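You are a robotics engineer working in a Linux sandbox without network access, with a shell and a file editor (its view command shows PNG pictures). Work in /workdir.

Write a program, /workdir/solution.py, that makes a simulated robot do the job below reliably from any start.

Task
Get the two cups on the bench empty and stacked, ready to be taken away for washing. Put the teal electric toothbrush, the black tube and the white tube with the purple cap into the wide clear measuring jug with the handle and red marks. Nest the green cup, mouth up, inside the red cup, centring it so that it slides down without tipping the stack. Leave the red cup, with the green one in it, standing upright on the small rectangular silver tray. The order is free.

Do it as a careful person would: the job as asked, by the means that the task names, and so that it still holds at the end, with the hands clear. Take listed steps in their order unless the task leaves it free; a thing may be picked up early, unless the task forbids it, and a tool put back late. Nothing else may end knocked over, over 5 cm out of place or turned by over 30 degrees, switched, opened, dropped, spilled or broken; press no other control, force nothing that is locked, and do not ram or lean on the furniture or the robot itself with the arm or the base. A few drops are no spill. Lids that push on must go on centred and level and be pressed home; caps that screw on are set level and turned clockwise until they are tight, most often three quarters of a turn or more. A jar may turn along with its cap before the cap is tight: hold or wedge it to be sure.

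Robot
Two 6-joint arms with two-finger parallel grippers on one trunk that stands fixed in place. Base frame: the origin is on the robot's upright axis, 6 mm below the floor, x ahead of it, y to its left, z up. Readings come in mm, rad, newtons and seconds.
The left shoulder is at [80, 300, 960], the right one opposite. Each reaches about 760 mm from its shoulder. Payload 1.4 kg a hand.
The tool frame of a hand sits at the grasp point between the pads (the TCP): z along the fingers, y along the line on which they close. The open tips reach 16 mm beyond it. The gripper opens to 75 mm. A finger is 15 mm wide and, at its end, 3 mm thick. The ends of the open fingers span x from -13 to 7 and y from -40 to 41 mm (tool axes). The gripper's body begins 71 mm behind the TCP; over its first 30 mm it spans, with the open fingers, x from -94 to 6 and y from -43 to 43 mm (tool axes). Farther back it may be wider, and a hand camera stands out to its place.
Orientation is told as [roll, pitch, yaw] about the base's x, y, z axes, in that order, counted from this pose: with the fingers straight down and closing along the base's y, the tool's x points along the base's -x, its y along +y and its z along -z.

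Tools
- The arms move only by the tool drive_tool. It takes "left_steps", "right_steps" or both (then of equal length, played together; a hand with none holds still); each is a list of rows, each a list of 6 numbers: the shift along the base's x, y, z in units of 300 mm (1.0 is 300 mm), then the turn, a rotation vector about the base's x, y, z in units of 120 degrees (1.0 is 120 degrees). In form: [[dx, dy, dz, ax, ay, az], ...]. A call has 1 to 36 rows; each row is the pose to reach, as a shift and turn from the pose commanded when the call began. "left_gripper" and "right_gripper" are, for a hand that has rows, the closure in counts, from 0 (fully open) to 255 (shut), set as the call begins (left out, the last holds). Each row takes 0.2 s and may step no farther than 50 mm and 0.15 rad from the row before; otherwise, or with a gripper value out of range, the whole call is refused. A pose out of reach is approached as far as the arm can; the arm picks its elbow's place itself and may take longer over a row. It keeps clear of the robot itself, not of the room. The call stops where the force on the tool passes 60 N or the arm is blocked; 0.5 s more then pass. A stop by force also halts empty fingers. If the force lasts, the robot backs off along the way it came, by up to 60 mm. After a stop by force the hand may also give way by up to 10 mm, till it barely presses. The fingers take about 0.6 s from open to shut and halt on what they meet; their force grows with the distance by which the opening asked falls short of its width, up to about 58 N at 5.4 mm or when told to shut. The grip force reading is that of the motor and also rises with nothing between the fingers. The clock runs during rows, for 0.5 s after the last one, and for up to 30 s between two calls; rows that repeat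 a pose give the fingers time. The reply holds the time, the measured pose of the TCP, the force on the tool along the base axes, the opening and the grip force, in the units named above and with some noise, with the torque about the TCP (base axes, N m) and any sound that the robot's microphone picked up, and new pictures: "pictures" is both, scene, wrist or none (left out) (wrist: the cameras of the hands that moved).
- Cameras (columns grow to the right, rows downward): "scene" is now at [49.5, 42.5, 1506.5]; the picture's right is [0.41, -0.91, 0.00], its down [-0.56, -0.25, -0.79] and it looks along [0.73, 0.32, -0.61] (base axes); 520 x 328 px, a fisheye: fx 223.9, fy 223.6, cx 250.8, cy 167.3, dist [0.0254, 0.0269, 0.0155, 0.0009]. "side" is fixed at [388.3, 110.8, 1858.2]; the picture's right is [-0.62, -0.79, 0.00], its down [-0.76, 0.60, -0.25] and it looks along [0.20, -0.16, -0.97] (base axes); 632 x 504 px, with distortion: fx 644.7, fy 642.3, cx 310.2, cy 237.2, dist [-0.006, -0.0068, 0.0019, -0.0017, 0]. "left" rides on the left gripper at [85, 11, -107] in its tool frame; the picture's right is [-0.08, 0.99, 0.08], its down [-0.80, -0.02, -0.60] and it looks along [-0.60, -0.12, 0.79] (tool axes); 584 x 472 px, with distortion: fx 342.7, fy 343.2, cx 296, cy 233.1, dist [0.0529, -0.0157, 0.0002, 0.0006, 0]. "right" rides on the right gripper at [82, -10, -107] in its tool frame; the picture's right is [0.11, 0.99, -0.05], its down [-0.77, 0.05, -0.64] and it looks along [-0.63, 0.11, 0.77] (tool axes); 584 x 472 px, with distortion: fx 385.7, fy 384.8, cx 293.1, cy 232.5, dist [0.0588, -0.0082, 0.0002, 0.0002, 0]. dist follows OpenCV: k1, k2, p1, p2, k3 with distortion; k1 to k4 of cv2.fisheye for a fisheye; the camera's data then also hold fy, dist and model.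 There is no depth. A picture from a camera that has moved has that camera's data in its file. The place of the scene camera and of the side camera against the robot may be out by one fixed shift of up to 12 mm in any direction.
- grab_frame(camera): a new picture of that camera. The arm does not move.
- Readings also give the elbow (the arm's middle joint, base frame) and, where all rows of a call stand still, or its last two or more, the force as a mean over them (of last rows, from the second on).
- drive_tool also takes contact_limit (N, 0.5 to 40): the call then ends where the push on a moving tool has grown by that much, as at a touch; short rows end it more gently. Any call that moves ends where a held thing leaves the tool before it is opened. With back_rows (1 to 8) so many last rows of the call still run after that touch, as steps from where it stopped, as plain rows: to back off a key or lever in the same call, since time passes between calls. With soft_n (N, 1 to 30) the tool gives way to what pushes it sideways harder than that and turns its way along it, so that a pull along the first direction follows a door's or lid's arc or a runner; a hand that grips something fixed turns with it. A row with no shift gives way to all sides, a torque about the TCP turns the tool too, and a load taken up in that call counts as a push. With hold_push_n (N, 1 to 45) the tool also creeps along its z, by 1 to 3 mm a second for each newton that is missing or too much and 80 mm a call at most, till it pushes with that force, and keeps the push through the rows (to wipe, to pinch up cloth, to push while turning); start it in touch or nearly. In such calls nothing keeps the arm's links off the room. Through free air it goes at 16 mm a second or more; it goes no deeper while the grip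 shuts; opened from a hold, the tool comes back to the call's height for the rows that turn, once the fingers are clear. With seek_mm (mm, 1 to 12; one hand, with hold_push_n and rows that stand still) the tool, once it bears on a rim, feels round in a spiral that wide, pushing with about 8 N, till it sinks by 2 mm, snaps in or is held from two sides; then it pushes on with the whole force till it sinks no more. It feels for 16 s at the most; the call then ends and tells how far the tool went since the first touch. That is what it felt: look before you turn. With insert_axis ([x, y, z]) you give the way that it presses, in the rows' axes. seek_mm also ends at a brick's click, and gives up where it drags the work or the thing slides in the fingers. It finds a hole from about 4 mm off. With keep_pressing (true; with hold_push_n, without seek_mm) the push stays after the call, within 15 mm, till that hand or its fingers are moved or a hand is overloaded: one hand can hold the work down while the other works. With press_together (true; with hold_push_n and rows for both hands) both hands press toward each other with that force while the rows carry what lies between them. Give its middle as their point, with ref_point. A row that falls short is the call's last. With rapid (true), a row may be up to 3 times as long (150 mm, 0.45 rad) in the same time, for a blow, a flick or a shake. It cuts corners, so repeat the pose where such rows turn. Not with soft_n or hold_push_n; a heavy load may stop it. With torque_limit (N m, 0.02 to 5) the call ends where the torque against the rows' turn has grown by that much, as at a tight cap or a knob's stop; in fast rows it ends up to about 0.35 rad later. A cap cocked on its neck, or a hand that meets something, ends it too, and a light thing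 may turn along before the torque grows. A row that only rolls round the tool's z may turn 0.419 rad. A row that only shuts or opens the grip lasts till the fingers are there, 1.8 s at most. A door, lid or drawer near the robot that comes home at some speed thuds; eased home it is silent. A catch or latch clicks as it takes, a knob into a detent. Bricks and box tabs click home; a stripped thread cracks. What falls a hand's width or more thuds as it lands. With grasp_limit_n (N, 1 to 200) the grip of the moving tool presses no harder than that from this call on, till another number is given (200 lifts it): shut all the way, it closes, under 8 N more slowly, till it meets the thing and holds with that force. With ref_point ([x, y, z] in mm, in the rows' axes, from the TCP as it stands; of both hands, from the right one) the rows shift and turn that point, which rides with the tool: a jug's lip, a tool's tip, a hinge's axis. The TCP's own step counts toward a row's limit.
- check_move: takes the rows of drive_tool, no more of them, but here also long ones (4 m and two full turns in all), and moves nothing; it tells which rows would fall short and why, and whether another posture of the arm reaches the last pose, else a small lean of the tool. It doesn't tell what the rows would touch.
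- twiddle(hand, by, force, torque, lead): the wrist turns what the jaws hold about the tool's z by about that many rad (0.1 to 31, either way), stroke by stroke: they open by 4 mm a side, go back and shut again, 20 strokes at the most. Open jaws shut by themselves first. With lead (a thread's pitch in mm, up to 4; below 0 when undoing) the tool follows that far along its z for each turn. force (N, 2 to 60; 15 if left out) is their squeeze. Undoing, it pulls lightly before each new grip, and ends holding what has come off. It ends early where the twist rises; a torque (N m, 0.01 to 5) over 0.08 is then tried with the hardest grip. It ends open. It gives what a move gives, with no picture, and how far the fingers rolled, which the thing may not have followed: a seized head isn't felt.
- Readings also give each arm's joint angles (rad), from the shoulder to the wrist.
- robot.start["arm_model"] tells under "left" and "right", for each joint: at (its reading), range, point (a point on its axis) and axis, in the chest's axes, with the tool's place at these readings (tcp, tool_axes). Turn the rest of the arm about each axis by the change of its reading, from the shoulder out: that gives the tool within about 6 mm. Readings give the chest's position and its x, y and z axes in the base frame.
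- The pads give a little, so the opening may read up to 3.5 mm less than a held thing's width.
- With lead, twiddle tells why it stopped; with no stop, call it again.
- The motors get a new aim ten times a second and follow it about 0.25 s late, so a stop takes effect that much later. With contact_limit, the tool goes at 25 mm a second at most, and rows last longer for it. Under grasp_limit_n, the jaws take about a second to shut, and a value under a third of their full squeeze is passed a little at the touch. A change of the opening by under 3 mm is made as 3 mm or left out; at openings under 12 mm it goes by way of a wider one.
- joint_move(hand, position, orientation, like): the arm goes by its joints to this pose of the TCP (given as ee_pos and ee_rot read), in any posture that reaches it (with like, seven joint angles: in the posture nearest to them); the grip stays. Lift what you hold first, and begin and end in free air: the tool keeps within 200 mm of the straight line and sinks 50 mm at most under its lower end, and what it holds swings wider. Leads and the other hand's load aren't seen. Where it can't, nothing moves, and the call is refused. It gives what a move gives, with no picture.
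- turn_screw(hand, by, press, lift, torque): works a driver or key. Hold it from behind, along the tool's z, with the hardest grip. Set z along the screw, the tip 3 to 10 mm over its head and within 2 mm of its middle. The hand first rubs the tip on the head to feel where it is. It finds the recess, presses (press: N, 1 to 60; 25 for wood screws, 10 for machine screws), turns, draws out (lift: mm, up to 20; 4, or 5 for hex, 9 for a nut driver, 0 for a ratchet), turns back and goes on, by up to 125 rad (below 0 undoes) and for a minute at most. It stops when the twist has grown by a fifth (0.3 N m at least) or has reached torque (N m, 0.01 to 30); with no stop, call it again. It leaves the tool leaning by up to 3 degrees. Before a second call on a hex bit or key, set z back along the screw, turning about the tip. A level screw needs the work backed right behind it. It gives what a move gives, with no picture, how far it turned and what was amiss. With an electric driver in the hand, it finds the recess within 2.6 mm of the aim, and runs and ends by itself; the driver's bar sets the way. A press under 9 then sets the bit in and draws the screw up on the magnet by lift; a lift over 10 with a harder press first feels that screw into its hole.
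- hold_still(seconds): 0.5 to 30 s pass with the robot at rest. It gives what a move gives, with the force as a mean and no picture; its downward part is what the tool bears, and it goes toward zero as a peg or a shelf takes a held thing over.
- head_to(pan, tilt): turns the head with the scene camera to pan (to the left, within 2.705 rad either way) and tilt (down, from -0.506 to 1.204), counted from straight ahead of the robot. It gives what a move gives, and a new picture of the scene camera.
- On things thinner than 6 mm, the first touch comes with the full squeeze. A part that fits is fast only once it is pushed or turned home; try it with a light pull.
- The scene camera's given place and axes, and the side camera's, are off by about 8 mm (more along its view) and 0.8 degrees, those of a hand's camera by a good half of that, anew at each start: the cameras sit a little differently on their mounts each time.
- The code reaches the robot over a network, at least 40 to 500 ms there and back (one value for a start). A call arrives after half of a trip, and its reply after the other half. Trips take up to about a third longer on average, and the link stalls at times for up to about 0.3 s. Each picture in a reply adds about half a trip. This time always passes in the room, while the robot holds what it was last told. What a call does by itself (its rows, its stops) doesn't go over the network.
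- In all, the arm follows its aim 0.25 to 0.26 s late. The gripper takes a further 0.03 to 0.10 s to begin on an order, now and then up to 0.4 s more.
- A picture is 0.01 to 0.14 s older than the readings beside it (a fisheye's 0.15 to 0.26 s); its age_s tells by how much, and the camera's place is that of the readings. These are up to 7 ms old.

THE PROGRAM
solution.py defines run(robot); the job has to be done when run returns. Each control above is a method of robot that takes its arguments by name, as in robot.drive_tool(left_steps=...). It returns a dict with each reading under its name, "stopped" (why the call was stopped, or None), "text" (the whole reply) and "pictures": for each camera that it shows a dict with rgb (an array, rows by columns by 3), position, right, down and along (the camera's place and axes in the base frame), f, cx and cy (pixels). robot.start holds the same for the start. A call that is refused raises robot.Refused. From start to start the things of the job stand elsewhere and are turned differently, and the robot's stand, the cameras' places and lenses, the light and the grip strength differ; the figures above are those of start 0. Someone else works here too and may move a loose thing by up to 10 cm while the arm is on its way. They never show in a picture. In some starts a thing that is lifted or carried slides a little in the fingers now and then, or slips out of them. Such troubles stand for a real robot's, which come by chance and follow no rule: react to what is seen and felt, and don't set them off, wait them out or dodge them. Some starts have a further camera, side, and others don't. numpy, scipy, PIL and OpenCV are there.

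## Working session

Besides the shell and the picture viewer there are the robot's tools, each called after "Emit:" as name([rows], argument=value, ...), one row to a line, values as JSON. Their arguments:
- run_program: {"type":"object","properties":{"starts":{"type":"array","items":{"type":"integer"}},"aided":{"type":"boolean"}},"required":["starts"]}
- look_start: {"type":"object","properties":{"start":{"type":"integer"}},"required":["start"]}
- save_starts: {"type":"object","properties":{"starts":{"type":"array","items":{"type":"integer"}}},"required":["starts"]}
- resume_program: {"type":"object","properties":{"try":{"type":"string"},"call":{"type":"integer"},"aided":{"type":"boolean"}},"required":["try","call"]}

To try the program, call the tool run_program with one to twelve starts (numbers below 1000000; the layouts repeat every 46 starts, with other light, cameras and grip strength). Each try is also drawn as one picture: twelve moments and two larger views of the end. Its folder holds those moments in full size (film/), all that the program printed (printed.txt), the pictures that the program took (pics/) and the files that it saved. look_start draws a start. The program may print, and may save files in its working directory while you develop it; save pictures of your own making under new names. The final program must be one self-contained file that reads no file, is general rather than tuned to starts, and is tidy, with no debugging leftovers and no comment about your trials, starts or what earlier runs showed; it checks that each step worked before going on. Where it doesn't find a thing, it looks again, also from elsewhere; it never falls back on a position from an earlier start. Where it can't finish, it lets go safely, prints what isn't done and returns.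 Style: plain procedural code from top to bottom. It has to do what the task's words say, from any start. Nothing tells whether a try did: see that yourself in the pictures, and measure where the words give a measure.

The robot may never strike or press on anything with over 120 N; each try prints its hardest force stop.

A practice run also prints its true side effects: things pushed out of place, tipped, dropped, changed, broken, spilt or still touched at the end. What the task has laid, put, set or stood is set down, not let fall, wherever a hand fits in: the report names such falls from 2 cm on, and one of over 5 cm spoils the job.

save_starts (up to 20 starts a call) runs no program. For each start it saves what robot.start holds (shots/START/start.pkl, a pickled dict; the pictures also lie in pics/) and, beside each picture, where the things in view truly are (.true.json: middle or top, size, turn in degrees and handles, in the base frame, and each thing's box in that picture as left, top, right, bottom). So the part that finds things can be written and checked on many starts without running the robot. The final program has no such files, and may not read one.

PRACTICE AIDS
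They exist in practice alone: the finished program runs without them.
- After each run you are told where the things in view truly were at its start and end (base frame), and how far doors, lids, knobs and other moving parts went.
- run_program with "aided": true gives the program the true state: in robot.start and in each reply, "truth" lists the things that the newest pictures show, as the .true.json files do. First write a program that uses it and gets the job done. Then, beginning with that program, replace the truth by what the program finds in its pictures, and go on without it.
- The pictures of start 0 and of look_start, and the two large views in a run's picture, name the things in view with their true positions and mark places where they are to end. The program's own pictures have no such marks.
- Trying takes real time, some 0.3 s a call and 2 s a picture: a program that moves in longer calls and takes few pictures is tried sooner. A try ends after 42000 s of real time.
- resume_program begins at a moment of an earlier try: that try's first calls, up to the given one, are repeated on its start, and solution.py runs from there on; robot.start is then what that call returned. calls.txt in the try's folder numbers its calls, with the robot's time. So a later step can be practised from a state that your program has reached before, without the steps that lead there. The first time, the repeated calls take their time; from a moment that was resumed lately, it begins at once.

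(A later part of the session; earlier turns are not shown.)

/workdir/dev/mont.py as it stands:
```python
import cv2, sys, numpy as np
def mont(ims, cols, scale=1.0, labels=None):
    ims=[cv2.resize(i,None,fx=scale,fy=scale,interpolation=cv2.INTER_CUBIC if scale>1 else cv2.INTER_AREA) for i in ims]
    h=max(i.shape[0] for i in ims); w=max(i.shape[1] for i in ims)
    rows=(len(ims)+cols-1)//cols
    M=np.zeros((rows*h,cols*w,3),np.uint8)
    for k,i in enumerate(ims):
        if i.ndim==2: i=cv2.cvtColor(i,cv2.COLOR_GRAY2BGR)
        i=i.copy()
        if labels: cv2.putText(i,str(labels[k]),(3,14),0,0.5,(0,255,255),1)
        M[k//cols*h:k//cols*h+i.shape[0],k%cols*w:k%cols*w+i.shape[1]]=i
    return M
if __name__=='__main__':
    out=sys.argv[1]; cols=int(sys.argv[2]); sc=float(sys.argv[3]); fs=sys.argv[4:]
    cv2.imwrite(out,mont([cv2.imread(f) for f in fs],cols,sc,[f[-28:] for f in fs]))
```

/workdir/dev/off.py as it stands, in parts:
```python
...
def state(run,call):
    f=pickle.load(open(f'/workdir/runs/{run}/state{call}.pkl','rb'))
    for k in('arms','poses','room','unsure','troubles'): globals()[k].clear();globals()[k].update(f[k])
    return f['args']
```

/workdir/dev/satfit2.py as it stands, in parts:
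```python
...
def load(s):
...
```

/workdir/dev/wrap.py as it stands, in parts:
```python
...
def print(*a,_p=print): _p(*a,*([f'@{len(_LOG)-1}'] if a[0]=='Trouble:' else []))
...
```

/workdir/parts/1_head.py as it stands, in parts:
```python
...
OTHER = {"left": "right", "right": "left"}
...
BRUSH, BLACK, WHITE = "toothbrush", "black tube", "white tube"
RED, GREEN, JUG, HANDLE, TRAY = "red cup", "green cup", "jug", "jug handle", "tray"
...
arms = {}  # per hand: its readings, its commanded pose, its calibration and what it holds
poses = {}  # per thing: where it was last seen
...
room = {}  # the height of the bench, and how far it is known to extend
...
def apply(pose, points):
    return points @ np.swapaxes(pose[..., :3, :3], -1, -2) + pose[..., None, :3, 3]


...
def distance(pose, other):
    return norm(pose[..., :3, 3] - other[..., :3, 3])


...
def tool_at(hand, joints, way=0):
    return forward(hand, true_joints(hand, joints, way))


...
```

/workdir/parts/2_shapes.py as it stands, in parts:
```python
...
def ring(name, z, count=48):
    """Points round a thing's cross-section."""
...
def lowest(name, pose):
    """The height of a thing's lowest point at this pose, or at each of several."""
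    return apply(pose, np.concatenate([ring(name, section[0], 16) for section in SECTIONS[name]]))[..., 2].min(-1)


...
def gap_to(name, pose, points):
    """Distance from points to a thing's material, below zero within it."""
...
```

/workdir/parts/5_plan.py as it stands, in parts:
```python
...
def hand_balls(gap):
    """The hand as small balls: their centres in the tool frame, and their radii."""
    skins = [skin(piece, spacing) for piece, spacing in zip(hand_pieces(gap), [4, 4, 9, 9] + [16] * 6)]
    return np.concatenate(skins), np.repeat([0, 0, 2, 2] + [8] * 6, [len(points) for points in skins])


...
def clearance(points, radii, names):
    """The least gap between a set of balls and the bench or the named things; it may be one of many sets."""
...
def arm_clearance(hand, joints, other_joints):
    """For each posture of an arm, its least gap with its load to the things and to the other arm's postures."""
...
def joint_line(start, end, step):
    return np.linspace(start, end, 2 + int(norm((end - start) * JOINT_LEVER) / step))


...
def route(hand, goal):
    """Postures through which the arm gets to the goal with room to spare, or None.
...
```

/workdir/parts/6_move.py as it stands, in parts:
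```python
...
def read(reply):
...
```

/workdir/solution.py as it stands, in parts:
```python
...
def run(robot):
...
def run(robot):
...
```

```bash
cd /workdir && timeout 500 python3 dev/wgrip.py 'hair gel tube' 03 040 2>&1 | cut -c1-130
```

```text
030 26 @66 lim 15 z 119 ang 5 turn 0 tilt 1 gap 43.7 min 43.3 F 11.9 max 12.7
030 27 @67 lim 15 z 113 ang -0 turn 0 tilt 0 gap 42.9 min 42.9 F 12.1 max 12.8
030 28 @67 lim 15 z 118 ang -2 turn 0 tilt 0 gap 42.5 min 42.5 F 11.5 max 12.1
030 29 @64 lim 15 z 132 ang 2 turn 1 tilt 1 gap 41.9 min 41.9 F 9.5 max 9.9
030 30 @63 lim 15 z 121 ang -1 turn 0 tilt 0 gap 45.9 min 45.9 F 13.4 max 13.6
030 31 @69 lim 15 z 110 ang -0 turn 0 tilt 1 gap 39.2 min 39.2 F 11.6 max 11.9
030 32 @65 lim 15 z 120 ang 1 turn 0 tilt 3 gap 46.0 min 44.9 F 9.7 max 12.0
030 33 @65 lim 15 z 128 ang -5 turn 0 tilt 1 gap 42.6 min 42.6 F 11.2 max 11.4
030 34 @72 lim 15 z 115 ang 5 turn 0 tilt 0 gap 44.1 min 44.1 F 11.7 max 12.3
030 35 @65 lim 15 z 61 ang 89 turn 0 tilt 0 gap 22.1 min 22.1 F 9.7 max 10.1
030 35 @118 lim 15 z 106 ang -0 turn 0 tilt 0 gap 40.9 min 40.9 F 10.8 max 11.4
033 30 @67 lim 15 z 120 ang -1 turn 0 tilt 0 gap 46.2 min 46.2 F 12.9 max 13.7
033 34 @71 lim 15 z 116 ang 5 turn 0 tilt 0 gap 44.2 min 44.2 F 12.3 max 12.4
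033 35 @69 lim 15 z 59 ang 90 turn 0 tilt 0 gap 21.1 min 21.1 F 11.8 max 12.7
033 35 @125 lim 15 z 108 ang 1 turn 0 tilt 0 gap 41.1 min 41.1 F 11.9 max 12.0
033 46 @72 lim 15 z 119 ang 3 turn 0 tilt 0 gap 43.6 min 43.6 F 11.4 max 11.7
033 47 @71 lim 15 z 72 ang 79 turn 1 tilt 1 gap 24.2 min 24.2 F 12.8 max 13.1
033 47 @121 lim 15 z 114 ang -12 turn 0 tilt 0 gap 43.5 min 43.5 F 11.7 max 12.1
033 48 @70 lim 15 z 118 ang 1 turn 0 tilt 1 gap 44.3 min 44.3 F 11.4 max 12.5
033 49 @68 lim 15 z 104 ang 1 turn 0 tilt 1 gap 45.5 min 45.5 F 10.4 max 10.6
033 50 @68 lim 15 z 111 ang 1 turn 0 tilt 0 gap 43.5 min 43.5 F 9.3 max 10.0
033 56 @70 lim 15 z 115 ang 0 turn 0 tilt 1 gap 44.4 min 44.4 F 11.5 max 12.5
033 58 @70 lim 15 z 98 ang -3 turn 0 tilt 0 gap 41.8 min 41.8 F 11.9 max 12.8
034 51 @74 lim 15 z 131 ang -0 turn 0 tilt 1 gap 45.1 min 44.9 F 11.8 max 12.0
034 52 @70 lim 15 z 114 ang -0 turn 0 tilt 1 gap 43.7 min 43.7 F 10.0 max 10.6
034 53 @69 lim 15 z 120 ang 1 turn -1 tilt 0 gap 44.9 min 44.5 F 12.0 max 12.6
034 54 @70 lim 15 z 79 ang 93 turn 1 tilt 0 gap 14.5 min 14.5 F 9.9 max 10.0
034 54 @125 lim 15 z 107 ang 3 turn 0 tilt 0 gap 43.8 min 42.9 F 11.2 max 13.5
034 55 @69 lim 15 z 89 ang 94 turn 0 tilt 1 gap 21.2 min 21.2 F 12.4 max 12.7
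034 55 @116 lim 15 z 125 ang 2 turn 0 tilt 0 gap 44.8 min 44.8 F 9.1 max 9.9
034 57 @70 lim 15 z 115 ang 6 turn 0 tilt 0 gap 46.0 min 46.0 F 13.5 max 14.0
034 59 @69 lim 15 z 106 ang 4 turn 0 tilt 0 gap 44.8 min 44.6 F 14.0 max 14.3
034 60 @70 lim 15 z 117 ang 0 turn 0 tilt 1 gap 44.2 min 44.0 F 9.3 max 9.7
034 61 @70 lim 15 z 72 ang 91 turn 0 tilt 0 gap 22.3 min 10.5 F 10.7 max 16.0
034 61 @100 lim 15 z 70 ang 91 turn 0 tilt 1 gap 22.1 min 9.0 F 12.7 max 17.5
034 61 @131 lim 15 z 70 ang 91 turn 0 tilt 0 gap 22.5 min 20.4 F 12.9 max 12.9
034 61 @179 lim 15 z 76 ang 90 turn 0 tilt 0 gap 22.3 min 22.3 F 12.8 max 13.0
034 61 @227 lim 15 z 78 ang 91 turn 1 tilt 0 gap 21.8 min 21.6 F 11.9 max 12.3
034 61 @276 lim 15 z 76 ang 91 turn -1 tilt 0 gap 22.9 min 22.9 F 12.0 max 12.4
034 61 @326 lim 15 z 72 ang 90 turn -1 tilt 0 gap 23.9 min 23.9 F 14.4 max 14.7
034 61 @375 lim 15 z 76 ang 92 turn 0 tilt 0 gap 22.5 min 22.5 F 13.4 max 13.9
034 61 @424 lim 15 z 77 ang 91 turn 0 tilt 0 gap 22.3 min 22.3 F 11.5 max 11.9
034 61 @473 lim 15 z 74 ang 90 turn 0 tilt 1 gap 23.3 min 23.3 F 12.5 max 13.4
034 61 @518 lim 15 z 75 ang 91 turn 0 tilt 0 gap 22.9 min 22.9 F 10.0 max 10.4
034 61 @571 lim 15 z 77 ang 90 turn 0 tilt 0 gap 22.3 min 22.3 F 11.8 max 12.3
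034 61 @618 lim 15 z 76 ang 91 turn 0 tilt 0 gap 22.5 min 22.5 F 12.2 max 12.4
034 61 @668 lim 15 z 76 ang 92 turn 0 tilt 0 gap 23.1 min 23.1 F 12.6 max 13.3
034 61 @717 lim 15 z 74 ang 90 turn 1 tilt 0 gap 23.1 min 23.1 F 11.7 max 12.3
034 61 @764 lim 15 z 75 ang 92 turn 1 tilt 1 gap 23.1 min 23.1 F 12.7 max 12.7
034 62 @69 lim 15 z 119 ang -3 turn 0 tilt 0 gap 44.2 min 42.5 F 13.3 max 13.3
034 62 @116 lim 15 z 112 ang -1 turn 0 tilt 1 gap 42.2 min 42.2 F 11.4 max 11.9
034 63 @71 lim 15 z 80 ang 90 turn 0 tilt 0 gap 22.0 min 22.0 F 10.1 max 10.8
034 63 @120 lim 15 z 116 ang -1 turn 0 tilt 1 gap 44.1 min 43.8 F 9.8 max 9.8
034 64 @69 lim 15 z 124 ang -9 turn 0 tilt 1 gap 45.9 min 45.7 F 12.3 max 13.0
036 59 @68 lim 15 z 107 ang 3 turn 0 tilt 0 gap 45.4 min 45.4 F 9.7 max 9.8
036 61 @70 lim 15 z 105 ang 82 turn -2 tilt 2 gap 16.2 min 15.5 F 9.8 max 14.2
036 61 @119 lim 15 z 111 ang -10 turn 0 tilt 1 gap 44.1 min 44.1 F 11.2 max 12.0
036 64 @72 lim 15 z 125 ang -9 turn 0 tilt 0 gap 46.1 min 46.1 F 11.9 max 12.3
036 65 @70 lim 15 z 107 ang -3 turn 0 tilt 1 gap 44.4 min 44.4 F 9.8 max 10.8
036 66 @72 lim 15 z 79 ang 89 turn 0 tilt 0 gap 22.6 min 22.6 F 13.2 max 13.7
036 66 @118 lim 15 z 114 ang 1 turn 0 tilt 0 gap 45.6 min 45.6 F 9.5 max 9.6
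036 67 @68 lim 15 z 113 ang 3 turn 0 tilt 0 gap 43.9 min 43.9 F 9.6 max 9.8
036 68 @74 lim 15 z 128 ang -1 turn 0 tilt 0 gap 38.9 min 38.9 F 10.1 max 10.6
036 69 @71 lim 15 z 120 ang -8 turn 0 tilt 0 gap 44.5 min 44.5 F 11.5 max 12.1
036 70 @69 lim 15 z 115 ang -8 turn 0 tilt 0 gap 42.2 min 42.2 F 10.3 max 10.4
036 71 @69 lim 15 z 116 ang 6 turn -1 tilt 1 gap 42.6 min 42.4 F 10.2 max 10.2
037 116 @68 lim 15 z 112 ang -9 turn 0 tilt 1 gap 40.6 min 39.1 F 10.7 max 11.6
037 64 @92 lim 15 z 126 ang -1 turn 0 tilt 0 gap 46.3 min 46.3 F 13.6 max 14.0
037 72 @71 lim 15 z 117 ang 9 turn 0 tilt 0 gap 42.0 min 42.0 F 11.3 max 11.3
037 73 @71 lim 15 z 114 ang 1 turn 0 tilt 0 gap 40.2 min 40.2 F 10.9 max 11.3
037 74 @69 lim 15 z 123 ang -3 turn 0 tilt 0 gap 34.4 min 31.3 F 11.0 max 11.0
037 75 @69 lim 15 z 129 ang 4 turn 1 tilt 0 gap 34.4 min 34.3 F 10.1 max 10.1
037 76 @71 lim 15 z 123 ang -1 turn 0 tilt 0 gap 44.8 min 44.8 F 12.0 max 12.6
037 77 @68 lim 15 z 107 ang 0 turn 0 tilt 1 gap 42.9 min 42.9 F 11.3 max 12.3
037 78 @72 lim 15 z 117 ang 3 turn 0 tilt 1 gap 42.8 min 42.8 F 10.7 max 10.7
037 79 @70 lim 15 z 129 ang -5 turn 0 tilt 1 gap 41.2 min 41.2 F 10.9 max 11.9
037 80 @73 lim 15 z 116 ang 6 turn 0 tilt 0 gap 41.6 min 41.6 F 9.9 max 10.5
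037 81 @69 lim 15 z 63 ang 91 turn 0 tilt 0 gap 21.5 min 21.5 F 13.2 max 13.2
037 81 @118 lim 15 z 106 ang 3 turn 0 tilt 0 gap 44.8 min 44.8 F 12.1 max 12.1
040 64 @71 lim 7 z 123 ang -9 turn 0 tilt 0 gap 46.3 min 46.3 F 10.3 max 10.3
040 64 @72 lim 15.0 z 123 ang -9 turn 0 tilt 0 gap 46.3 min 46.3 F 10.7 max 10.9
040 68 @71 lim 7 z 129 ang -0 turn 0 tilt 0 gap 40.8 min 40.8 F 9.2 max 9.2
040 68 @72 lim 7.0 z 129 ang -0 turn 0 tilt 0 gap 40.8 min 40.6 F 9.7 max 9.7
040 74 @68 lim 7 z 124 ang -2 turn 0 tilt 1 gap 40.9 min 40.9 F 5.1 max 5.1
040 74 @69 lim 7.0 z 124 ang -2 turn 0 tilt 1 gap 40.9 min 40.9 F 5.6 max 5.6
040 75 @70 lim 7 z 131 ang 4 turn 0 tilt 0 gap 41.3 min 41.3 F 5.1 max 5.1
040 75 @71 lim 7.0 z 131 ang 4 turn 0 tilt 0 gap 41.3 min 41.0 F 4.8 max 5.6
040 81 @73 lim 7 z 64 ang 93 turn 0 tilt 0 gap 22.0 min 22.0 F 5.4 max 5.4
040 81 @74 lim 7.187929421932873 z 64 ang 93 turn 0 tilt 0 gap 22.0 min 22.0 F 4.7 max 5.3
040 81 @129 lim 7 z 110 ang 2 turn 0 tilt 1 gap 46.5 min 46.5 F 5.7 max 5.7
040 81 @130 lim 15.0 z 110 ang 2 turn 0 tilt 1 gap 45.5 min 45.2 F 10.3 max 12.1
```

```bash
cd /workdir && grep -l "left the tool" runs/0[23]*/trace.txt | while read f; do python3 - "$f" <<'E'
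import pickle,sys
p=sys.argv[1].replace('trace.txt','log.pkl')
try: L=pickle.load(open(p,'rb'))
except Exception: sys.exit()
if len(L[0])!=3: sys.exit()
D=[(i,kw,r) for i,(m,kw,r) in enumerate(L) if m=='drive_tool']
for k,(i,kw,r) in enumerate(D):
    if r['stopped'] and 'left the tool' in r['stopped']:
        h='left' if '(left' in r['stopped'] else 'right'
        print(p.split('/')[1],i,h,'moving' if h+'_steps' in kw else 'still',[(D[j][1].get(h+'_gripper'),D[j][2][h+'_finger_gap'],D[j][2][h+'_grip_force']) for j in range(k-1,min(k+2,len(D)))])
E
done
```

```text
029_start10 176 right moving [(255, 55.8, 17.9), (None, 14.4, 0.1), (175, 23.4, 0.1)]
030_start29 257 left moving [(None, 4.5, 32.2), (None, 0.0, 41.4), (224, 9.9, 0.0)]
030_start30 438 left moving [(255, 2.1, 34.2), (None, 0.0, 43.1), (224, 9.9, 0.0)]
030_start33 260 left moving [(None, 5.0, 34.4), (None, 0.0, 43.1), (224, 10.1, 0.2)]
033_start48 168 right moving [(255, 15.1, 17.3), (None, 0.0, 7.3), (224, 10.1, 0.2)]
033_start49 249 left moving [(None, 2.0, 31.1), (None, 0.0, 40.3), (224, 10.0, 0.1)]
034_start52 168 right moving [(None, 52.9, 16.4), (None, 35.1, 0.1), (105, 44.0, 0.1)]
034_start54 334 left moving [(255, 8.1, 36.4), (None, 0.0, 34.7), (224, 9.9, 0.0)]
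034_start61 71 right moving [(255, 22.3, 10.7), (None, 10.5, 16.0), (189, 19.3, 0.0)]
034_start61 101 right moving [(255, 22.1, 12.7), (None, 9.0, 17.5), (194, 18.1, 0.1)]
036_start61 218 right moving [(255, 56.3, 16.2), (None, 41.6, 0.0), (83, 50.4, 0.1)]
036_start70 268 left moving [(255, 3.0, 31.0), (None, 0.0, 0.0), (224, 10.0, 0.0)]
036_start70 303 left moving [(None, 3.8, 31.5), (None, 0.0, 39.5), (224, 10.0, 0.0)]
037_start77 168 right moving [(255, 57.0, 15.9), (None, 35.6, 0.1), (103, 44.7, 0.0)]
```

```bash
cd /workdir && sed -n 100,175p runs/044_start74/trace.txt | cut -c1-190
```

```text
164 [108] fit_resting red c [714.6 -74.3 868.9] tilt 0.0 err [0.4 0.2 0.1] ttilt 0 score 0.68 moved 2.3 views 3
164 [108] fit_resting green [561.3 -21.9 865.9] tilt 0.0 err [0.1 1.6 2. ] ttilt 0 score 0.36 moved 0.6 views 3
164 [108] fit_resting black [714.2 -73.7 922.3] tilt 0.0 err [-0.   0.7  1.5] ttilt 0 dyaw -1 score 0.65 moved 1.2 views 3
164 [108] fit_resting tooth [561.9 -22.3 931. ] tilt 0.0 err [0.7 0.1 1.2] ttilt 0 score 0.50 moved 1.1 views 3
164 [108] fit_resting white [ 525.8 -167.8  887.7] tilt 0.0 err [1.6 1.6 3.9] ttilt 0 dyaw -1 score 0.60 moved 1.8 views 3
164 [108] fit_resting jug [ 613.4 -281.6  897. ] tilt 0.0 err [-1.6  3.1  3.2] ttilt 0 score 0.48 moved 1.9 views 3
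164 [108] fit_resting tray [598.1 210.8 829.1] tilt 0.0 err [-2.1  2.3  0.2] ttilt 0 score 0.72 moved 2.7 views 3
168 [108] fit_resting green [561.5 -21.7 866.4] tilt 0.0 err [0.3 1.7 2.6] ttilt 0 score 0.33 moved 1.1 views 2
168 [108] fit_resting black [712.3 -74.1 922.8] tilt 0.0 err [-1.9  0.3  1.9] ttilt 0 dyaw -1 score 0.59 moved 1.8 views 2
168 [108] fit_resting white [ 525.8 -167.2  889.2] tilt 0.0 err [1.6 2.3 5.4] ttilt 0 dyaw 6 score 0.51 moved 1.7 views 2
168 [108] fit_resting jug [ 614.5 -281.6  896.3] tilt 0.0 err [-0.5  3.1  2.4] ttilt 0 score 0.43 moved 0.9 views 2
171 [108] set_fingers right 0 -> 36.3 F 1.3
172 STOP stopped in row 5 (right hand): the held thing left the tool; the commanded pose is now the measured one ['left_ft_force: [0.1, -0.4, -0.4]', 'left_mean force: [0.83, -0.9, -0.66]', 
Trouble: the right arm: stopped in row 5 (right hand): the held thing left the tool; the commanded pose is now the measured one @172
173 [108] set_fingers right 42 -> 41.5 F 0.0
175 [127] plan_move ======== white tube right cost 8.7 width 47 [ 525.8 -167.2  943.2] h43 p40 stop None
176 [127] set_fingers right 69 -> 69.1 F 0.1
178 [127] fit_resting jug [ 614.4 -282.1  895.7] tilt 0.0 err [-0.6  2.6  1.8] ttilt 0 score 0.43 moved 0.6 views 1
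184 [128] fit_resting red c [713.9 -73.4 869.5] tilt 0.0 err [-0.3  1.   0.7] ttilt 0 score 0.60 moved 3.2 views 3
184 [128] fit_resting green [561.8 -21.8 865.9] tilt 0.0 err [0.7 1.7 2. ] ttilt 0 score 0.34 moved 0.9 views 3
184 [128] fit_resting tooth [561.5 -22.  931.2] tilt 0.0 err [0.3 0.4 1.4] ttilt 0 score 0.51 moved 1.0 views 3
184 [128] fit_resting white [ 525.5 -166.7  888.9] tilt 0.0 err [1.3 2.7 5. ] ttilt 0 dyaw -3 score 0.60 moved 0.6 views 3
184 [128] fit_resting jug [ 615.  -282.8  896.2] tilt 0.0 err [0.  1.8 2.4] ttilt 0 score 0.46 moved 1.7 views 3
184 [128] fit_resting tray [598.6 210.6 829. ] tilt 0.0 err [-1.6  2.   0.2] ttilt 0 score 0.68 moved 2.2 views 3
187 [128] fit_resting green [562.1 -21.2 866.2] tilt 0.0 err [0.9 2.2 2.4] ttilt 0 score 0.37 moved 1.5 views 2
187 [128] fit_resting white [ 527.2 -165.5  888.6] tilt 0.0 err [3.1 3.9 4.8] ttilt 0 dyaw -4 score 0.56 moved 2.1 views 2
187 [128] fit_resting jug [ 614.7 -282.8  895.7] tilt 0.0 err [-0.3  1.8  1.9] ttilt 0 score 0.48 moved 1.4 views 2
189 [128] set_fingers right 0 -> 31.9 F 5.7
190 [128] set_fingers right 28 -> 30.7 F 9.8
191 [128] set_fingers right 0 -> 30.7 F 10.2
193 [128] settle right miss [ 1.6 -1.1  0.7] [ 0.1 -0.4  0. ] lead [-0.  -0.4 -0.3 -0.9 -0.1 -0.1] F [0.7, 0.4, 0.6]
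195 [128] best_fit white [ 529.5 -164.1  917.8] tilt 1.5 err [ 5.3  5.4 12. ] ttilt 1 dyaw -23 score 0.60 moved 9.2 views 2
195 [128] check_hold True gap 30.7 hold [ -2.8   0.  111.4] h-72 p39
197 [129] fit_resting jug [ 614.1 -282.4  896.2] tilt 0.0 err [-0.9  2.2  2.3] ttilt 0 score 0.55 moved 1.2 views 1
203 [130] best_fit white [ 605.2 -276.6 1037.7] tilt 16.2 err [-0.   4.9  2.8] ttilt 15 dyaw -14 score 0.41 moved 16.1 views 3
203 [130] check_hold True gap 30.7 hold [  2.8  -4.6 120.3] h-85 p42
203 [130] fit_resting jug [ 617.2 -285.3  895.2] tilt 0.0 err [-13.3  39.2  -4.6] ttilt 32 score 0.29 moved 4.7 views 3
Trouble: not seen where expected: jug @203
211 [131] fit_resting red c [713.4 -73.3 869.2] tilt 0.0 err [-0.8  1.1  0.4] ttilt 0 score 0.69 moved 3.1 views 4
211 [131] fit_resting green [560.4 -22.2 865.2] tilt 0.0 err [-0.8  1.3  1.3] ttilt 0 score 0.32 moved 0.9 views 4
211 [131] fit_resting black [716.3 -74.7 920.1] tilt 0.0 err [ 2.1 -0.2 -0.7] ttilt 0 dyaw 4 score 0.57 moved 3.5 views 4
211 [131] fit_resting tooth [561.5 -22.9 930.8] tilt 0.0 err [ 0.3 -0.4  1. ] ttilt 0 score 0.59 moved 0.7 views 4
211 [131] fit_resting jug [ 618.1 -289.2  893.4] tilt 0.0 err [-12.3  35.3  -6.5] ttilt 32 score 0.23 moved 8.8 views 4
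217 [133] fit_resting jug [ 618.1 -289.2  893.4] tilt 0.0 err [-12.3  35.3  -6.5] ttilt 32 score 0.23 moved 8.8 views 6
Trouble: the jug can't be found @217
224 [134] fit_resting red c [714.  -74.1 868.8] tilt 0.0 err [-0.2  0.3 -0. ] ttilt 0 score 0.70 moved 2.2 views 4
224 [134] fit_resting green [559.5 -23.7 865.8] tilt 0.0 err [-1.7 -0.2  2. ] ttilt 0 score 0.30 moved 2.3 views 4
224 [134] fit_resting black [717.6 -74.5 920.9] tilt 0.0 err [ 3.4 -0.1  0.1] ttilt 0 dyaw 6 score 0.52 moved 4.4 views 4
224 [134] fit_resting tooth [561.6 -23.2 931.2] tilt 0.0 err [ 0.4 -0.8  1.3] ttilt 0 score 0.54 moved 1.2 views 4
224 [134] fit_resting tray [599.8 209.  828.4] tilt 0.0 err [-0.4  0.5 -0.5] ttilt 0 score 0.60 moved 0.5 views 4
224 [134] fit_resting jug [ 742.4 -147.4  889.7] tilt 0.0 err [111.9 177.1 -10.1] ttilt 32 score 0.31 moved 5.8 views 4
230 [136] fit_resting jug [ 765.8 -158.6  889.1] tilt 0.0 err [135.4 165.9 -10.8] ttilt 32 score 0.35 moved 4.3 views 6
233 [137] fit_resting jug [ 767.6 -160.1  890.2] tilt 0.0 err [137.2 164.4  -9.6] ttilt 32 score 0.20 moved 2.6 views 1
Trouble: not seen where expected: jug @233
241 [137] fit_resting red c [714.8 -74.8 868.2] tilt 0.0 err [ 0.6 -0.4 -0.7] ttilt 0 score 0.66 moved 1.4 views 4
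241 [138] fit_resting green [561.4 -23.2 865.4] tilt 0.0 err [0.2 0.3 1.5] ttilt 0 score 0.36 moved 0.9 views 4
241 [138] fit_resting black [717.  -75.6 919.5] tilt 0.0 err [ 2.8 -1.1 -1.3] ttilt 0 dyaw 3 score 0.50 moved 4.7 views 4
241 [138] fit_resting jug [647.9 -41.2 890.4] tilt 0.0 err [ 17.4 283.2  -9.4] ttilt 32 score 0.24 moved 18.7 views 4
247 [140] fit_resting jug [ 756.5 -155.1  890.9] tilt 0.0 err [126.1 169.4  -9. ] ttilt 32 score 0.28 moved 10.1 views 6
Trouble: the jug can't be found @247
255 [141] fit_resting red c [714.8 -73.8 869. ] tilt 0.0 err [0.6 0.6 0.1] ttilt 0 score 0.69 moved 2.6 views 4
255 [141] fit_resting green [561.7 -23.3 865.2] tilt 0.0 err [0.5 0.2 1.4] ttilt 0 score 0.31 moved 1.1 views 4
255 [141] fit_resting black [716.8 -73.7 921.5] tilt 0.0 err [2.6 0.7 0.6] ttilt 0 dyaw 4 score 0.58 moved 3.4 views 4
255 [141] fit_resting tooth [561.9 -22.9 930.5] tilt 0.0 err [ 0.7 -0.4  0.7] ttilt 0 score 0.51 moved 1.0 views 4
255 [141] fit_resting tray [600.2 209.5 828.4] tilt 0.0 err [ 0.   0.9 -0.4] ttilt 0 score 0.60 moved 0.9 views 4
255 [141] fit_resting jug [ 758.8 -156.2  885.8] tilt 0.0 err [128.4 168.2 -14. ] ttilt 32 score 0.30 moved 8.1 views 4
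261 [143] fit_resting jug [ 760.1 -156.5  886.7] tilt 0.0 err [129.6 168.  -13.1] ttilt 32 score 0.32 moved 6.6 views 6
Trouble: the jug can't be found @261
270 [145] fit_resting red c [714.6 -74.3 868.4] tilt 0.0 err [ 0.4  0.1 -0.5] ttilt 0 score 0.69 moved 1.8 views 4
270 [145] fit_resting green [561.7 -23.7 864.9] tilt 0.0 err [ 0.5 -0.3  1. ] ttilt 0 score 0.31 moved 1.6 views 4
270 [145] fit_resting black [716.8 -73.9 921.4] tilt 0.0 err [2.6 0.6 0.5] ttilt 0 dyaw 4 score 0.55 moved 3.5 views 4
270 [145] fit_resting tooth [561.3 -23.1 930.4] tilt 0.0 err [ 0.1 -0.6  0.6] ttilt 0 score 0.50 moved 0.7 views 4
270 [145] fit_resting tray [600.  209.5 828.3] tilt 0.0 err [-0.2  0.9 -0.6] ttilt 0 score 0.61 moved 0.7 views 4
270 [145] fit_resting jug [ 756.  -151.4  885.8] tilt 0.0 err [125.5 173.  -14. ] ttilt 32 score 0.31 moved 12.6 views 4
276 [147] fit_resting jug [ 756.3 -152.1  886.4] tilt 0.0 err [125.9 172.3 -13.4] ttilt 32 score 0.33 moved 11.8 views 6
Trouble: the jug can't be found @276
```

```bash
cd /workdir && cat > /tmp/j.py <<'E'
exec(open('dev/off.py').read())
args=state('044_start74',197)
hand,goal=args
L=pickle.load(open('runs/044_start74/log.pkl','rb'))
for i in range(191,203):
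    m,kw,r=L[i]
    T={t['name']:t for t in r.get('truth') or []}
    print(i,m,{k:len(v) for k,v in kw.items() if 'steps' in k},r.get('right_ee_pos'),r.get('right_ft_force'),[(k[:9],T[k]['centre'],T[k]['tilt'],T[k]['yaw']) for k in T if 'jug' in k or 'gel' in k])
ps=route(hand,goal)
c=[arms[hand]['joints'],*ps]
arm=arms[hand]
pts,rad=hand_balls(arm['gap'])
load=np.concatenate([ring(WHITE,z,16) for z in np.linspace(0,126,12)])
for a,b in zip(c,c[1:]):
    print('leg')
    for j in joint_line(a,b,25):
        t=tool_at(hand,j);w=t@np.linalg.inv(arm['hold'])
        print(t[:3,3],w[:3,3],f"hand {clearance(apply(t,pts),rad,[JUG]):.0f} {clearance(apply(t,pts),rad,[HANDLE]):.0f} load {gap_to(JUG,poses[JUG],apply(w,load)).min():.0f} {gap_to(HANDLE,poses[HANDLE],apply(w,load)).min():.0f}")
print(poses[JUG][:3,3],poses[HANDLE][:3,3])
E
python3 /tmp/j.py; cat parts/2_shapes.py
```

```text
191 drive_tool {'right_steps': 11} [528.2, -164.4, 950.6] [-2.6, -0.8, -0.5] [('measuring', [618.0, -298.0, 898.0], 0, -81.0), ('hair gel ', [526.0, -169.0, 888.0], 1, 127.0)]
192 drive_tool {'right_steps': 8} [528.7, -163.3, 975.7] [0.2, -0.5, -3.5] [('measuring', [618.0, -298.0, 898.0], 0, -81.0), ('hair gel ', [526.0, -168.0, 912.0], 1, 127.0)]
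193 drive_tool {'right_steps': 3} [528.0, -165.7, 972.9] [0.7, 0.4, 0.6] [('measuring', [618.0, -298.0, 898.0], 0, -81.0), ('hair gel ', [525.0, -169.0, 910.0], 1, 128.0)]
194 grab_frame {} None None [('measuring', [618.0, -298.0, 898.0], 0, -81.0), ('hair gel ', [525.0, -169.0, 910.0], 1, 128.0)]
195 grab_frame {} None None [('measuring', [618.0, -298.0, 898.0], 0, -81.0), ('hair gel ', [525.0, -169.0, 910.0], 1, 128.0)]
196 drive_tool {'left_steps': 24} [528.0, -165.7, 972.9] [0.9, 0.9, 0.7] [('measuring', [618.0, -298.0, 898.0], 0, -81.0), ('hair gel ', [525.0, -169.0, 910.0], 1, 128.0)]
197 grab_frame {} None None [('measuring', [618.0, -298.0, 898.0], 0, -81.0), ('hair gel ', [525.0, -169.0, 910.0], 1, 128.0)]
198 drive_tool {'right_steps': 36} [591.8, -269.4, 1104.9] [10.4, 1.2, 4.5] [('measuring', [635.0, -324.0, 905.0], 23, -88.0), ('hair gel ', [601.0, -266.0, 1040.0], 14, 97.0)]
199 drive_tool {'right_steps': 5} [595.7, -284.1, 1103.2] [4.9, -0.2, 1.7] [('measuring', [632.0, -338.0, 904.0], 32, -87.0), ('hair gel ', [606.0, -281.0, 1039.0], 15, 93.0)]
200 grab_frame {} None None [('measuring', [632.0, -338.0, 904.0], 32, -87.0), ('hair gel ', [606.0, -281.0, 1039.0], 15, 93.0)]
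201 grab_frame {} None None [('measuring', [632.0, -338.0, 904.0], 32, -87.0), ('hair gel ', [606.0, -281.0, 1039.0], 15, 93.0)]
202 drive_tool {'left_steps': 33} [595.7, -284.1, 1103.2] [6.0, 0.7, 1.1] [('measuring', [632.0, -338.0, 904.0], 32, -87.0), ('hair gel ', [606.0, -281.0, 1039.0], 15, 93.0)]
leg
[ 528.9 -166.6  966.4] [ 530.6 -162.2  855.1] hand 50 50 load 67 161
[ 535.6 -164.7  966.8] [ 537.3 -160.3  855.5] hand 50 50 load 65 162
[ 542.1 -162.8  967. ] [ 543.8 -158.5  855.7] hand 50 50 load 62 162
[ 548.6 -160.9  967.1] [ 550.3 -156.6  855.8] hand 50 50 load 60 163
[ 554.9 -159.1  967. ] [ 556.6 -154.8  855.7] hand 47 50 load 59 164
[ 561.2 -157.2  966.7] [ 562.8 -152.9  855.4] hand 44 50 load 58 164
[ 567.3 -155.4  966.2] [ 568.9 -151.1  854.9] hand 42 50 load 57 165
leg
[ 567.3 -155.4  966.2] [ 568.9 -151.1  854.9] hand 42 50 load 57 165
[ 567.9 -155.2  976.2] [ 569.5 -150.9  864.9] hand 50 50 load 58 166
[ 568.1 -155.1  986.2] [ 569.7 -150.9  874.9] hand 50 50 load 59 167
[ 567.9 -155.1  996.1] [ 569.5 -150.9  884.8] hand 50 50 load 59 167
[ 567.3 -155.3 1006. ] [ 568.9 -151.   894.7] hand 50 50 load 60 168
leg
[ 567.3 -155.3 1006. ] [ 568.9 -151.   894.7] hand 50 50 load 60 168
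[ 572.  -171.1 1023.9] [ 577.2 -166.4  912.7] hand 50 50 load 45 153
[ 575.5 -187.2 1041.9] [ 584.5 -182.2  931. ] hand 50 50 load 30 138
[ 577.9 -203.5 1060.1] [ 590.7 -198.3  949.6] hand 50 50 load 14 122
[ 579.1 -219.9 1078.4] [ 595.9 -214.7  968.4] hand 50 50 load 0 106
[ 579.1 -236.4 1096.8] [ 600.  -231.3  987.5] hand 50 50 load 17 94
leg
[ 579.1 -236.4 1096.8] [ 600.  -231.3  987.5] hand 50 50 load 17 94
[ 582.6 -244.1 1098.3] [ 605.6 -239.1  989.4] hand 50 50 load 18 86
[ 586.  -251.8 1099.9] [ 611.1 -247.   991.4] hand 50 50 load 20 79
leg
[ 586.  -251.8 1099.9] [ 611.1 -247.   991.4] hand 50 50 load 20 79
[ 586.  -251.8 1096.1] [ 611.1 -247.   987.7] hand 50 50 load 16 77
leg
[ 586.  -251.8 1096.1] [ 611.1 -247.   987.7] hand 50 50 load 16 77
[ 589.  -259.6 1095.6] [ 616.2 -255.1  987.7] hand 50 50 load 17 69
[ 591.7 -267.5 1095.1] [ 621.2 -263.2  987.8] hand 50 50 load 20 61
leg
[ 591.7 -267.5 1095.1] [ 621.2 -263.2  987.8] hand 50 50 load 20 61
[ 594.2 -275.5 1094.5] [ 625.8 -271.5  987.8] hand 50 50 load 22 54
[ 596.3 -283.5 1093.9] [ 630.2 -279.9  987.9] hand 50 50 load 23 46
[ 614.3 -281.5  822.9] [ 631.5 -374.5  822.9]
# ---------------------------------------------------------------- shapes

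def height(name):
    return SECTIONS[name][-1][0]


def half_axes(name, z):
    heights, lengths, widths, _ = zip(*SECTIONS[name])
    return np.interp(z, heights, lengths), np.interp(z, heights, widths)


def colour_at(name, z):
    """Index into COLOURS, or -1 for clear and shiny things."""
    colour = [section[3] for section in SECTIONS[name][:-1] if section[0] <= max(z, SECTIONS[name][0][0])][-1]
    return COLOURS.index(colour) if colour else -1


def ring(name, z, count=48):
    """Points round a thing's cross-section."""
    length, width = half_axes(name, z)
    angle = np.arange(count) * 2 * np.pi / count
    x, y = np.cos(angle), np.sin(angle)
    squareness = (np.abs(x) ** 16 + np.abs(y) ** 16) ** (1 / 16) if name == TRAY else 1
    return np.c_[length * x / squareness, width * y / squareness, np.full(count, z)]


def lowest(name, pose):
    """The height of a thing's lowest point at this pose, or at each of several."""
    return apply(pose, np.concatenate([ring(name, section[0], 16) for section in SECTIONS[name]]))[..., 2].min(-1)


def build_edges(name):
    """The edges of a thing's mesh: middle, vector, normals of the two faces, colour, and whether it always shows."""
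    heights = [section[0] for section in SECTIONS[name]]
    levels = np.unique(np.concatenate([np.linspace(a, b, 2 + int((b - a) / 6)) for a, b in zip(heights, heights[1:])]))
    rings = [ring(name, z) for z in levels]
    grid = np.array([rings[0] * [0, 0, 1]] + rings + [rings[-1] * [0, 0, 1]])
    ahead = np.roll(grid, -1, 1)
    faces = unit(np.cross(ahead[1:] - grid[:-1], grid[1:] - ahead[:-1]))
    upright = (grid[1:-2], grid[2:-1], faces[1:-1], np.roll(faces, 1, 1)[1:-1])
    level = (grid[1:-1], ahead[1:-1], faces[:-1], faces[1:])
    start, end, face, other = (np.concatenate(pair).reshape(-1, 3) for pair in zip(upright, level))
    middle = (start + end) / 2
    return {"middle": middle, "vector": end - start, "face": face, "other": other,
            "colour": np.array([colour_at(name, z) for z in middle[:, 2]]),
            "always": middle[:, 2] == {JUG: heights[0], TRAY: heights[-1]}.get(name, -1)}


EDGES = {name: build_edges(name) for name in SECTIONS}


def outline(name, pose, eye):
    """A thing's outline as seen from the eye: points, outward normals, tangents and colours."""
    edges = EDGES[name]
    sight = edges["middle"] - (eye - pose[:3, 3]) @ pose[:3, :3]
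    shown = edges["always"] | ((sight * edges["face"]).sum(1) * (sight * edges["other"]).sum(1) < 0)
    normals = unit(np.cross(sight[shown], edges["vector"][shown]))
    normals *= np.sign((normals * (edges["face"] + edges["other"])[shown]).sum(1))[:, None]
    return (apply(pose, edges["middle"][shown]), normals @ pose[:3, :3].T,
            edges["vector"][shown] @ pose[:3, :3].T, edges["colour"][shown])


def box(xs, ys, zs):
    return np.array(list(itertools.product(xs, ys, zs)), float)


def hand_pieces(gap):
    """Convex pieces in the tool frame: the fingers, the plate, the motors, the camera's stalk and the camera."""
    fingers = [np.array([(x, side * (gap / 2 + y), z) for x, z, thick in piece for y in (0, thick)])
               for piece in FINGER for side in (1, -1)]
    return fingers + [box((-94, 6), (-44, 44), (-85, -66)), box((-85, -17), (-31, 31), (-195, -85)),
                      box((-17, 70), (-10, 10), (-124, -112)), box((60, 91), (-22, 22), (-131, -101))]


def arm_pieces(hand, joints, gap):
    """Convex pieces of the whole arm in the base frame."""
    points, tool = chain(hand, true_joints(hand, joints))
    ball = 45 * unit(box((-1, 0, 1), (-1, 0, 1), (-1, 0, 1)))
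    return [apply(tool, piece) for piece in hand_pieces(gap)] + [np.r_[a + ball, b + ball]
                                                                 for a, b in zip(points, points[1:])]


def gap_to(name, pose, points):
    """Distance from points to a thing's material, below zero within it."""
    x, y, z = np.moveaxis((points - pose[:3, 3]) @ pose[:3, :3], -1, 0)
    length, width = half_axes(name, z)
    if name == TRAY:
        side = np.maximum(np.abs(x) - length, np.abs(y) - width)
    elif name == HANDLE:
        side, z = np.maximum(np.abs(x + 18) - 24, np.abs(y) - 12), z - 15
    else:
        side = np.hypot(np.maximum(np.abs(x) - (length - width), 0), y) - width
    ends = np.maximum(z - height(name), -z)
    gap = np.where((side > 0) & (ends > 0), np.hypot(side, ends), np.maximum(side, ends))
    if name in FLOOR:
        gap = np.maximum(gap, np.minimum(-side - WALL[name], z - FLOOR[name]))
    return gap
```

```bash
cd /workdir && cat dev/route_test.py; cat dev/replay.py; ls runs/*/fits.pkl | head -40; ls runs/*/routes.pkl 2>/dev/null | head
```

```text
__name__='x';exec(open('/workdir/dev/plan_test.py').read())
np.set_printoptions(precision=0)
for s in eval(sys.argv[1]):
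    setup(s)
    for step in range(10):
        todo=[n for n in SEATS if not is_done(n)][:1]
        if not todo: break
        n=todo[0];p=plan_move(n);h=p['hand'];a=arms[h]
        t=best_place(n,h,p['hold'],p['width'],*(p['stop'] or goals(n)))[1].copy()
        up=lifted(h,n,poses[n]);a.update(held=n,hold=p['hold'],gap=p['width'],joints=joints_for(h,up@p['hold']));t0=time.time()
        r=route(h,joints_for(h,lifted(h,n,t)@p['hold']));c=[a['joints'],*r]
        g=min(arm_clearance(h,joint_line(x,y,8),arms[OTHER[h]]['joints']).min() for x,y in zip(c,c[1:]))
        print(s,n[:5],*[np.int32((tool_at(h,j)@np.linalg.inv(p['hold']))[:3,3]-room['bench']*UP).tolist() for j in c],f'gap {g:.0f} {time.time()-t0:.1f}s')
        poses[n]=t;unload(h);a['joints']=posture(h,HOME)
"""replay.py RUN [lo hi]: replays the run's own solution.py on its log; stores every fit in RUN/fits.pkl and draws those at calls lo..hi"""
import sys,pickle,os,glob
sys.path.insert(0,'/workdir/dev')
from mont import mont
path=glob.glob(f'/workdir/runs/{sys.argv[1]}')[0];_REPLAY=1
exec(compile(open(path+'/solution.py').read(),'solution.py','exec'))
LOG=pickle.load(open(path+'/log.pkl','rb'))
def _dec(r): return {**r,'pictures':{c:{**p,'rgb':cv2.imdecode(p['rgb'],-1)} for c,p in r['pictures'].items()}}
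class Fake:
    Refused=KeyError
    def __init__(s): s.i=0;s.start=_dec(LOG[0][2])
    def __getattr__(s,n):
        def call(**kw):
            s.i+=1;assert LOG[s.i][0]==n,(s.i,n);return _dec(LOG[s.i][2])
        return call
FITS=[];_mv=make_view
def make_view(h,p): v=_mv(h,p);v['call']=len(_LOG)-1;return v
def _rec(r,n,s,v,*a):
    if not _depth[0] and r[0] is not None: FITS.append(dict(call=len(_LOG)-1,name=n,start=s if np.ndim(s)==2 else s[0],views=[{k:x for k,x in w.items() if k not in('rgb','colours','edges','depth')} for w in v],pose=r[0],score=r[1],poses={k:p.copy() for k,p in poses.items()},truth=dict(_T),g=room.get('_g'),room=dict(room),arms={h:dict(a) for h,a in arms.items()}))
_trace('fit_resting',_rec);_trace('best_fit',_rec)
import io,contextlib
with contextlib.redirect_stdout(io.StringIO()) as out: run(Fake())
pickle.dump(FITS,open(path+'/fits.pkl','wb'));print(path,len(_LOG),len(LOG),len(FITS))
runs/008_start0/fits.pkl
runs/009_start0/fits.pkl
runs/013_start0/fits.pkl
runs/013_start1/fits.pkl
runs/013_start2/fits.pkl
runs/014_start0/fits.pkl
runs/014_start1/fits.pkl
runs/020_start11/fits.pkl
runs/020_start12/fits.pkl
runs/020_start13/fits.pkl
runs/020_start14/fits.pkl
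runs/020_start15/fits.pkl
runs/020_start16/fits.pkl
runs/020_start18/fits.pkl
runs/020_start19/fits.pkl
runs/020_start22/fits.pkl
runs/020_start9/fits.pkl
runs/029_start10/fits.pkl
runs/029_start11/fits.pkl
runs/029_start12/fits.pkl
runs/029_start21/fits.pkl
runs/029_start23/fits.pkl
runs/029_start24/fits.pkl
runs/029_start25/fits.pkl
runs/029_start26/fits.pkl
runs/030_start29/fits.pkl
runs/030_start30/fits.pkl
runs/030_start34/fits.pkl
runs/030_start35/fits.pkl
```

```bash
cd /workdir && cat > dev/routes.py <<'E'
"""routes.py RUN: replays the run's own program and stores the state at each route call in RUN/routes.pkl"""
import sys,pickle,glob,copy
path=glob.glob(f'/workdir/runs/{sys.argv[1]}')[0];_REPLAY=1
exec(compile(open(path+'/solution.py').read(),'solution.py','exec'))
LOG=pickle.load(open(path+'/log.pkl','rb'))
def _dec(r): return {**r,'pictures':{c:{**p,'rgb':cv2.imdecode(p['rgb'],-1)} for c,p in r['pictures'].items()}}
class Fake:
    Refused=KeyError
    def __init__(s): s.i=0;s.start=_dec(LOG[0][2])
    def __getattr__(s,n):
        def call(**kw):
            s.i+=1;assert LOG[s.i][0]==n,(s.i,n);return _dec(LOG[s.i][2])
        return call
S=[];_orig=route
def route(h,g):
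    S.append(copy.deepcopy(dict(call=len(_LOG)-1,arms=arms,poses=poses,room=room,hand=h,goal=g)));return _orig(h,g)
import io,contextlib
with contextlib.redirect_stdout(io.StringIO()) as out: run(Fake())
pickle.dump(S,open(path+'/routes.pkl','wb'));print(path,len(_LOG),len(LOG),len(S))
E
time (for s in 72 73 74 75; do echo 037_start$s; done | OMP_NUM_THREADS=1 xargs -P2 -n1 python3 dev/routes.py)
```

```text
/workdir/runs/037_start72 334 334 47
/workdir/runs/037_start73 393 393 55
/workdir/runs/037_start74 355 355 54
/workdir/runs/037_start75 341 341 54
real	3m10.279s
user	6m10.337s
sys	0m5.138s
```

```bash
cd /workdir && time (for s in 76 77 78 79 80 81 116 64; do echo 037_start$s; done | OMP_NUM_THREADS=1 xargs -P2 -n1 python3 dev/routes.py)
cat > dev/route_eval.py <<'E'
"""route_eval.py: the present route() on all recorded states: finely sampled least gaps"""
exec(open('/workdir/dev/off.py').read())
np.set_printoptions(precision=0)
rows=[];T0=time.time()
for p in sorted(glob.glob('runs/*/routes.pkl'))[int(sys.argv[1])::int(sys.argv[2])]:
    for s in pickle.load(open(p,'rb')):
        for k in('arms','poses','room'): globals()[k].clear();globals()[k].update(s[k])
        h=s['hand'];a=arms[h];t0=time.time();r=route(h,s['goal']);dt=time.time()-t0
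        if r is None: print(p[5:17],s['call'],'none',a['held']);continue
        c=[a['joints'],*r];line=np.concatenate([joint_line(x,y,4) for x,y in zip(c,c[1:])])
        g=arm_clearance(h,line,arms[OTHER[h]]['joints'])
        hi=0
        if a['held']:
            w=tool_at(h,line)@np.linalg.inv(a['hold']);hi=(distance(w[1:],w[:-1])*(lowest(a['held'],w[1:])-room['bench']>60)).sum()
        rows.append((g.min(),len(r),dt,hi,bool(a['held'])))
        if g.min()<min(14,g[0]-2,g[-1]-2): print(p[5:17],s['call'],a['held'],f'ends {g[0]:.0f} {g[-1]:.0f} min {g.min():.1f} legs {len(r)} {dt:.1f}s')
rows=np.array(rows);print(len(rows),'legs',rows[rows[:,4]>0,1].mean(),'time',rows[:,2].sum(),rows[:,2].max(),'high way',rows[:,3].sum())
E
```

```text
/workdir/runs/037_start77 370 370 54
/workdir/runs/037_start76 397 397 58
/workdir/runs/037_start78 372 372 47
/workdir/runs/037_start79 328 328 47
/workdir/runs/037_start80 389 389 54
/workdir/runs/037_start81 511 511 72
/workdir/runs/037_start116 350 350 54
/workdir/runs/037_start64 419 419 61
real	7m43.058s
user	13m44.239s
sys	0m11.766s
```

```bash
cd /workdir && export OMP_NUM_THREADS=1; (python3 dev/route_eval.py 0 2 > /tmp/r0.txt & python3 dev/route_eval.py 1 2 > /tmp/r1.txt; wait); cat /tmp/r0.txt /tmp/r1.txt
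```

```text
037_start116 75 white tube ends 32 22 min 6.3 legs 3 0.8s
037_start116 289 green cup ends 25 32 min 5.2 legs 3 0.7s
037_start72/ 77 white tube ends 30 22 min 5.3 legs 3 0.9s
037_start72/ 132 toothbrush ends 20 20 min 13.8 legs 3 0.2s
037_start72/ 179 black tube ends 17 12 min 3.6 legs 5 0.9s
037_start72/ 276 green cup ends 31 32 min 8.0 legs 6 0.7s
037_start74/ 76 white tube ends 31 22 min 1.3 legs 8 1.2s
037_start74/ 124 toothbrush ends 19 20 min 13.0 legs 3 0.2s
037_start74/ 291 green cup ends 28 32 min 8.6 legs 3 0.5s
037_start76/ 78 white tube ends 30 22 min 4.9 legs 4 1.2s
037_start76/ 127 toothbrush ends 20 20 min 11.6 legs 3 0.3s
037_start76/ 215 red cup ends 31 30 min 7.8 legs 2 2.8s
037_start76/ 260 red cup ends 29 24 min 3.1 legs 3 2.2s
037_start76/ 339 green cup ends 26 32 min 12.3 legs 4 0.5s
037_start78/ 79 white tube ends 34 21 min 2.7 legs 6 0.9s
037_start78/ 179 black tube ends 20 14 min 7.5 legs 4 0.8s
037_start78/ 281 green cup ends 27 32 min 6.8 legs 4 0.5s
037_start80/ 79 white tube ends 25 22 min 8.1 legs 6 0.9s
037_start80/ 179 black tube ends 17 14 min 7.8 legs 5 0.8s
037_start80/ 233 red cup ends 13 30 min 5.4 legs 3 1.9s
037_start80/ 329 green cup ends 27 32 min 12.0 legs 3 0.4s
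314 legs 2.1515151515151514 time 38.94839334487915 2.8351433277130127 high way 6103.921028837985
037_start64/ 98 white tube ends 26 23 min 7.6 legs 3 0.4s
037_start64/ 150 toothbrush ends 18 20 min 9.1 legs 2 0.3s
037_start64/ 201 black tube ends 20 30 min 9.6 legs 4 1.3s
037_start64/ 257 black tube ends 23 11 min 2.8 legs 4 1.2s
037_start64/ 353 green cup ends 24 32 min 9.3 legs 5 0.5s
037_start64/ 412 None ends 43 50 min 5.2 legs 3 1.5s
037_start73/ 76 white tube ends 30 22 min 4.5 legs 6 1.3s
037_start73/ 131 toothbrush ends 19 20 min 10.3 legs 3 0.3s
037_start73/ 184 black tube ends 18 30 min 12.8 legs 7 1.1s
037_start73/ 238 black tube ends 28 13 min 10.9 legs 7 1.9s
037_start73/ 339 green cup ends 29 32 min 4.5 legs 2 0.5s
037_start75/ 76 white tube ends 21 21 min 2.9 legs 3 0.9s
037_start75/ 126 toothbrush ends 17 20 min 11.3 legs 3 0.2s
037_start75/ 287 green cup ends 29 32 min 6.7 legs 4 0.7s
037_start77/ 76 white tube ends 35 22 min 2.1 legs 5 1.3s
037_start77/ 127 toothbrush ends 17 20 min 13.7 legs 3 0.2s
037_start77/ 206 black tube ends 18 9 min 2.7 legs 4 1.0s
037_start77/ 255 red cup ends 22 24 min 9.7 legs 4 1.4s
037_start77/ 308 green cup ends 27 32 min 5.8 legs 3 0.6s
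037_start79/ 77 white tube ends 22 23 min 3.5 legs 3 1.2s
037_start79/ 270 green cup ends 30 32 min 4.4 legs 2 0.7s
037_start81/ 125 white tube ends 14 22 min 10.2 legs 5 1.0s
037_start81/ 233 black tube ends 22 15 min 10.2 legs 3 0.2s
037_start81/ 281 red cup ends 28 24 min 9.3 legs 3 1.3s
037_start81/ 347 red cup ends 29 30 min 13.9 legs 6 1.3s
037_start81/ 392 red cup ends 32 24 min 5.9 legs 5 1.9s
037_start81/ 446 green cup ends 26 32 min 6.9 legs 3 0.5s
343 legs 2.2739726027397262 time 41.97338390350342 1.896064043045044 high way 5964.231614505662
```

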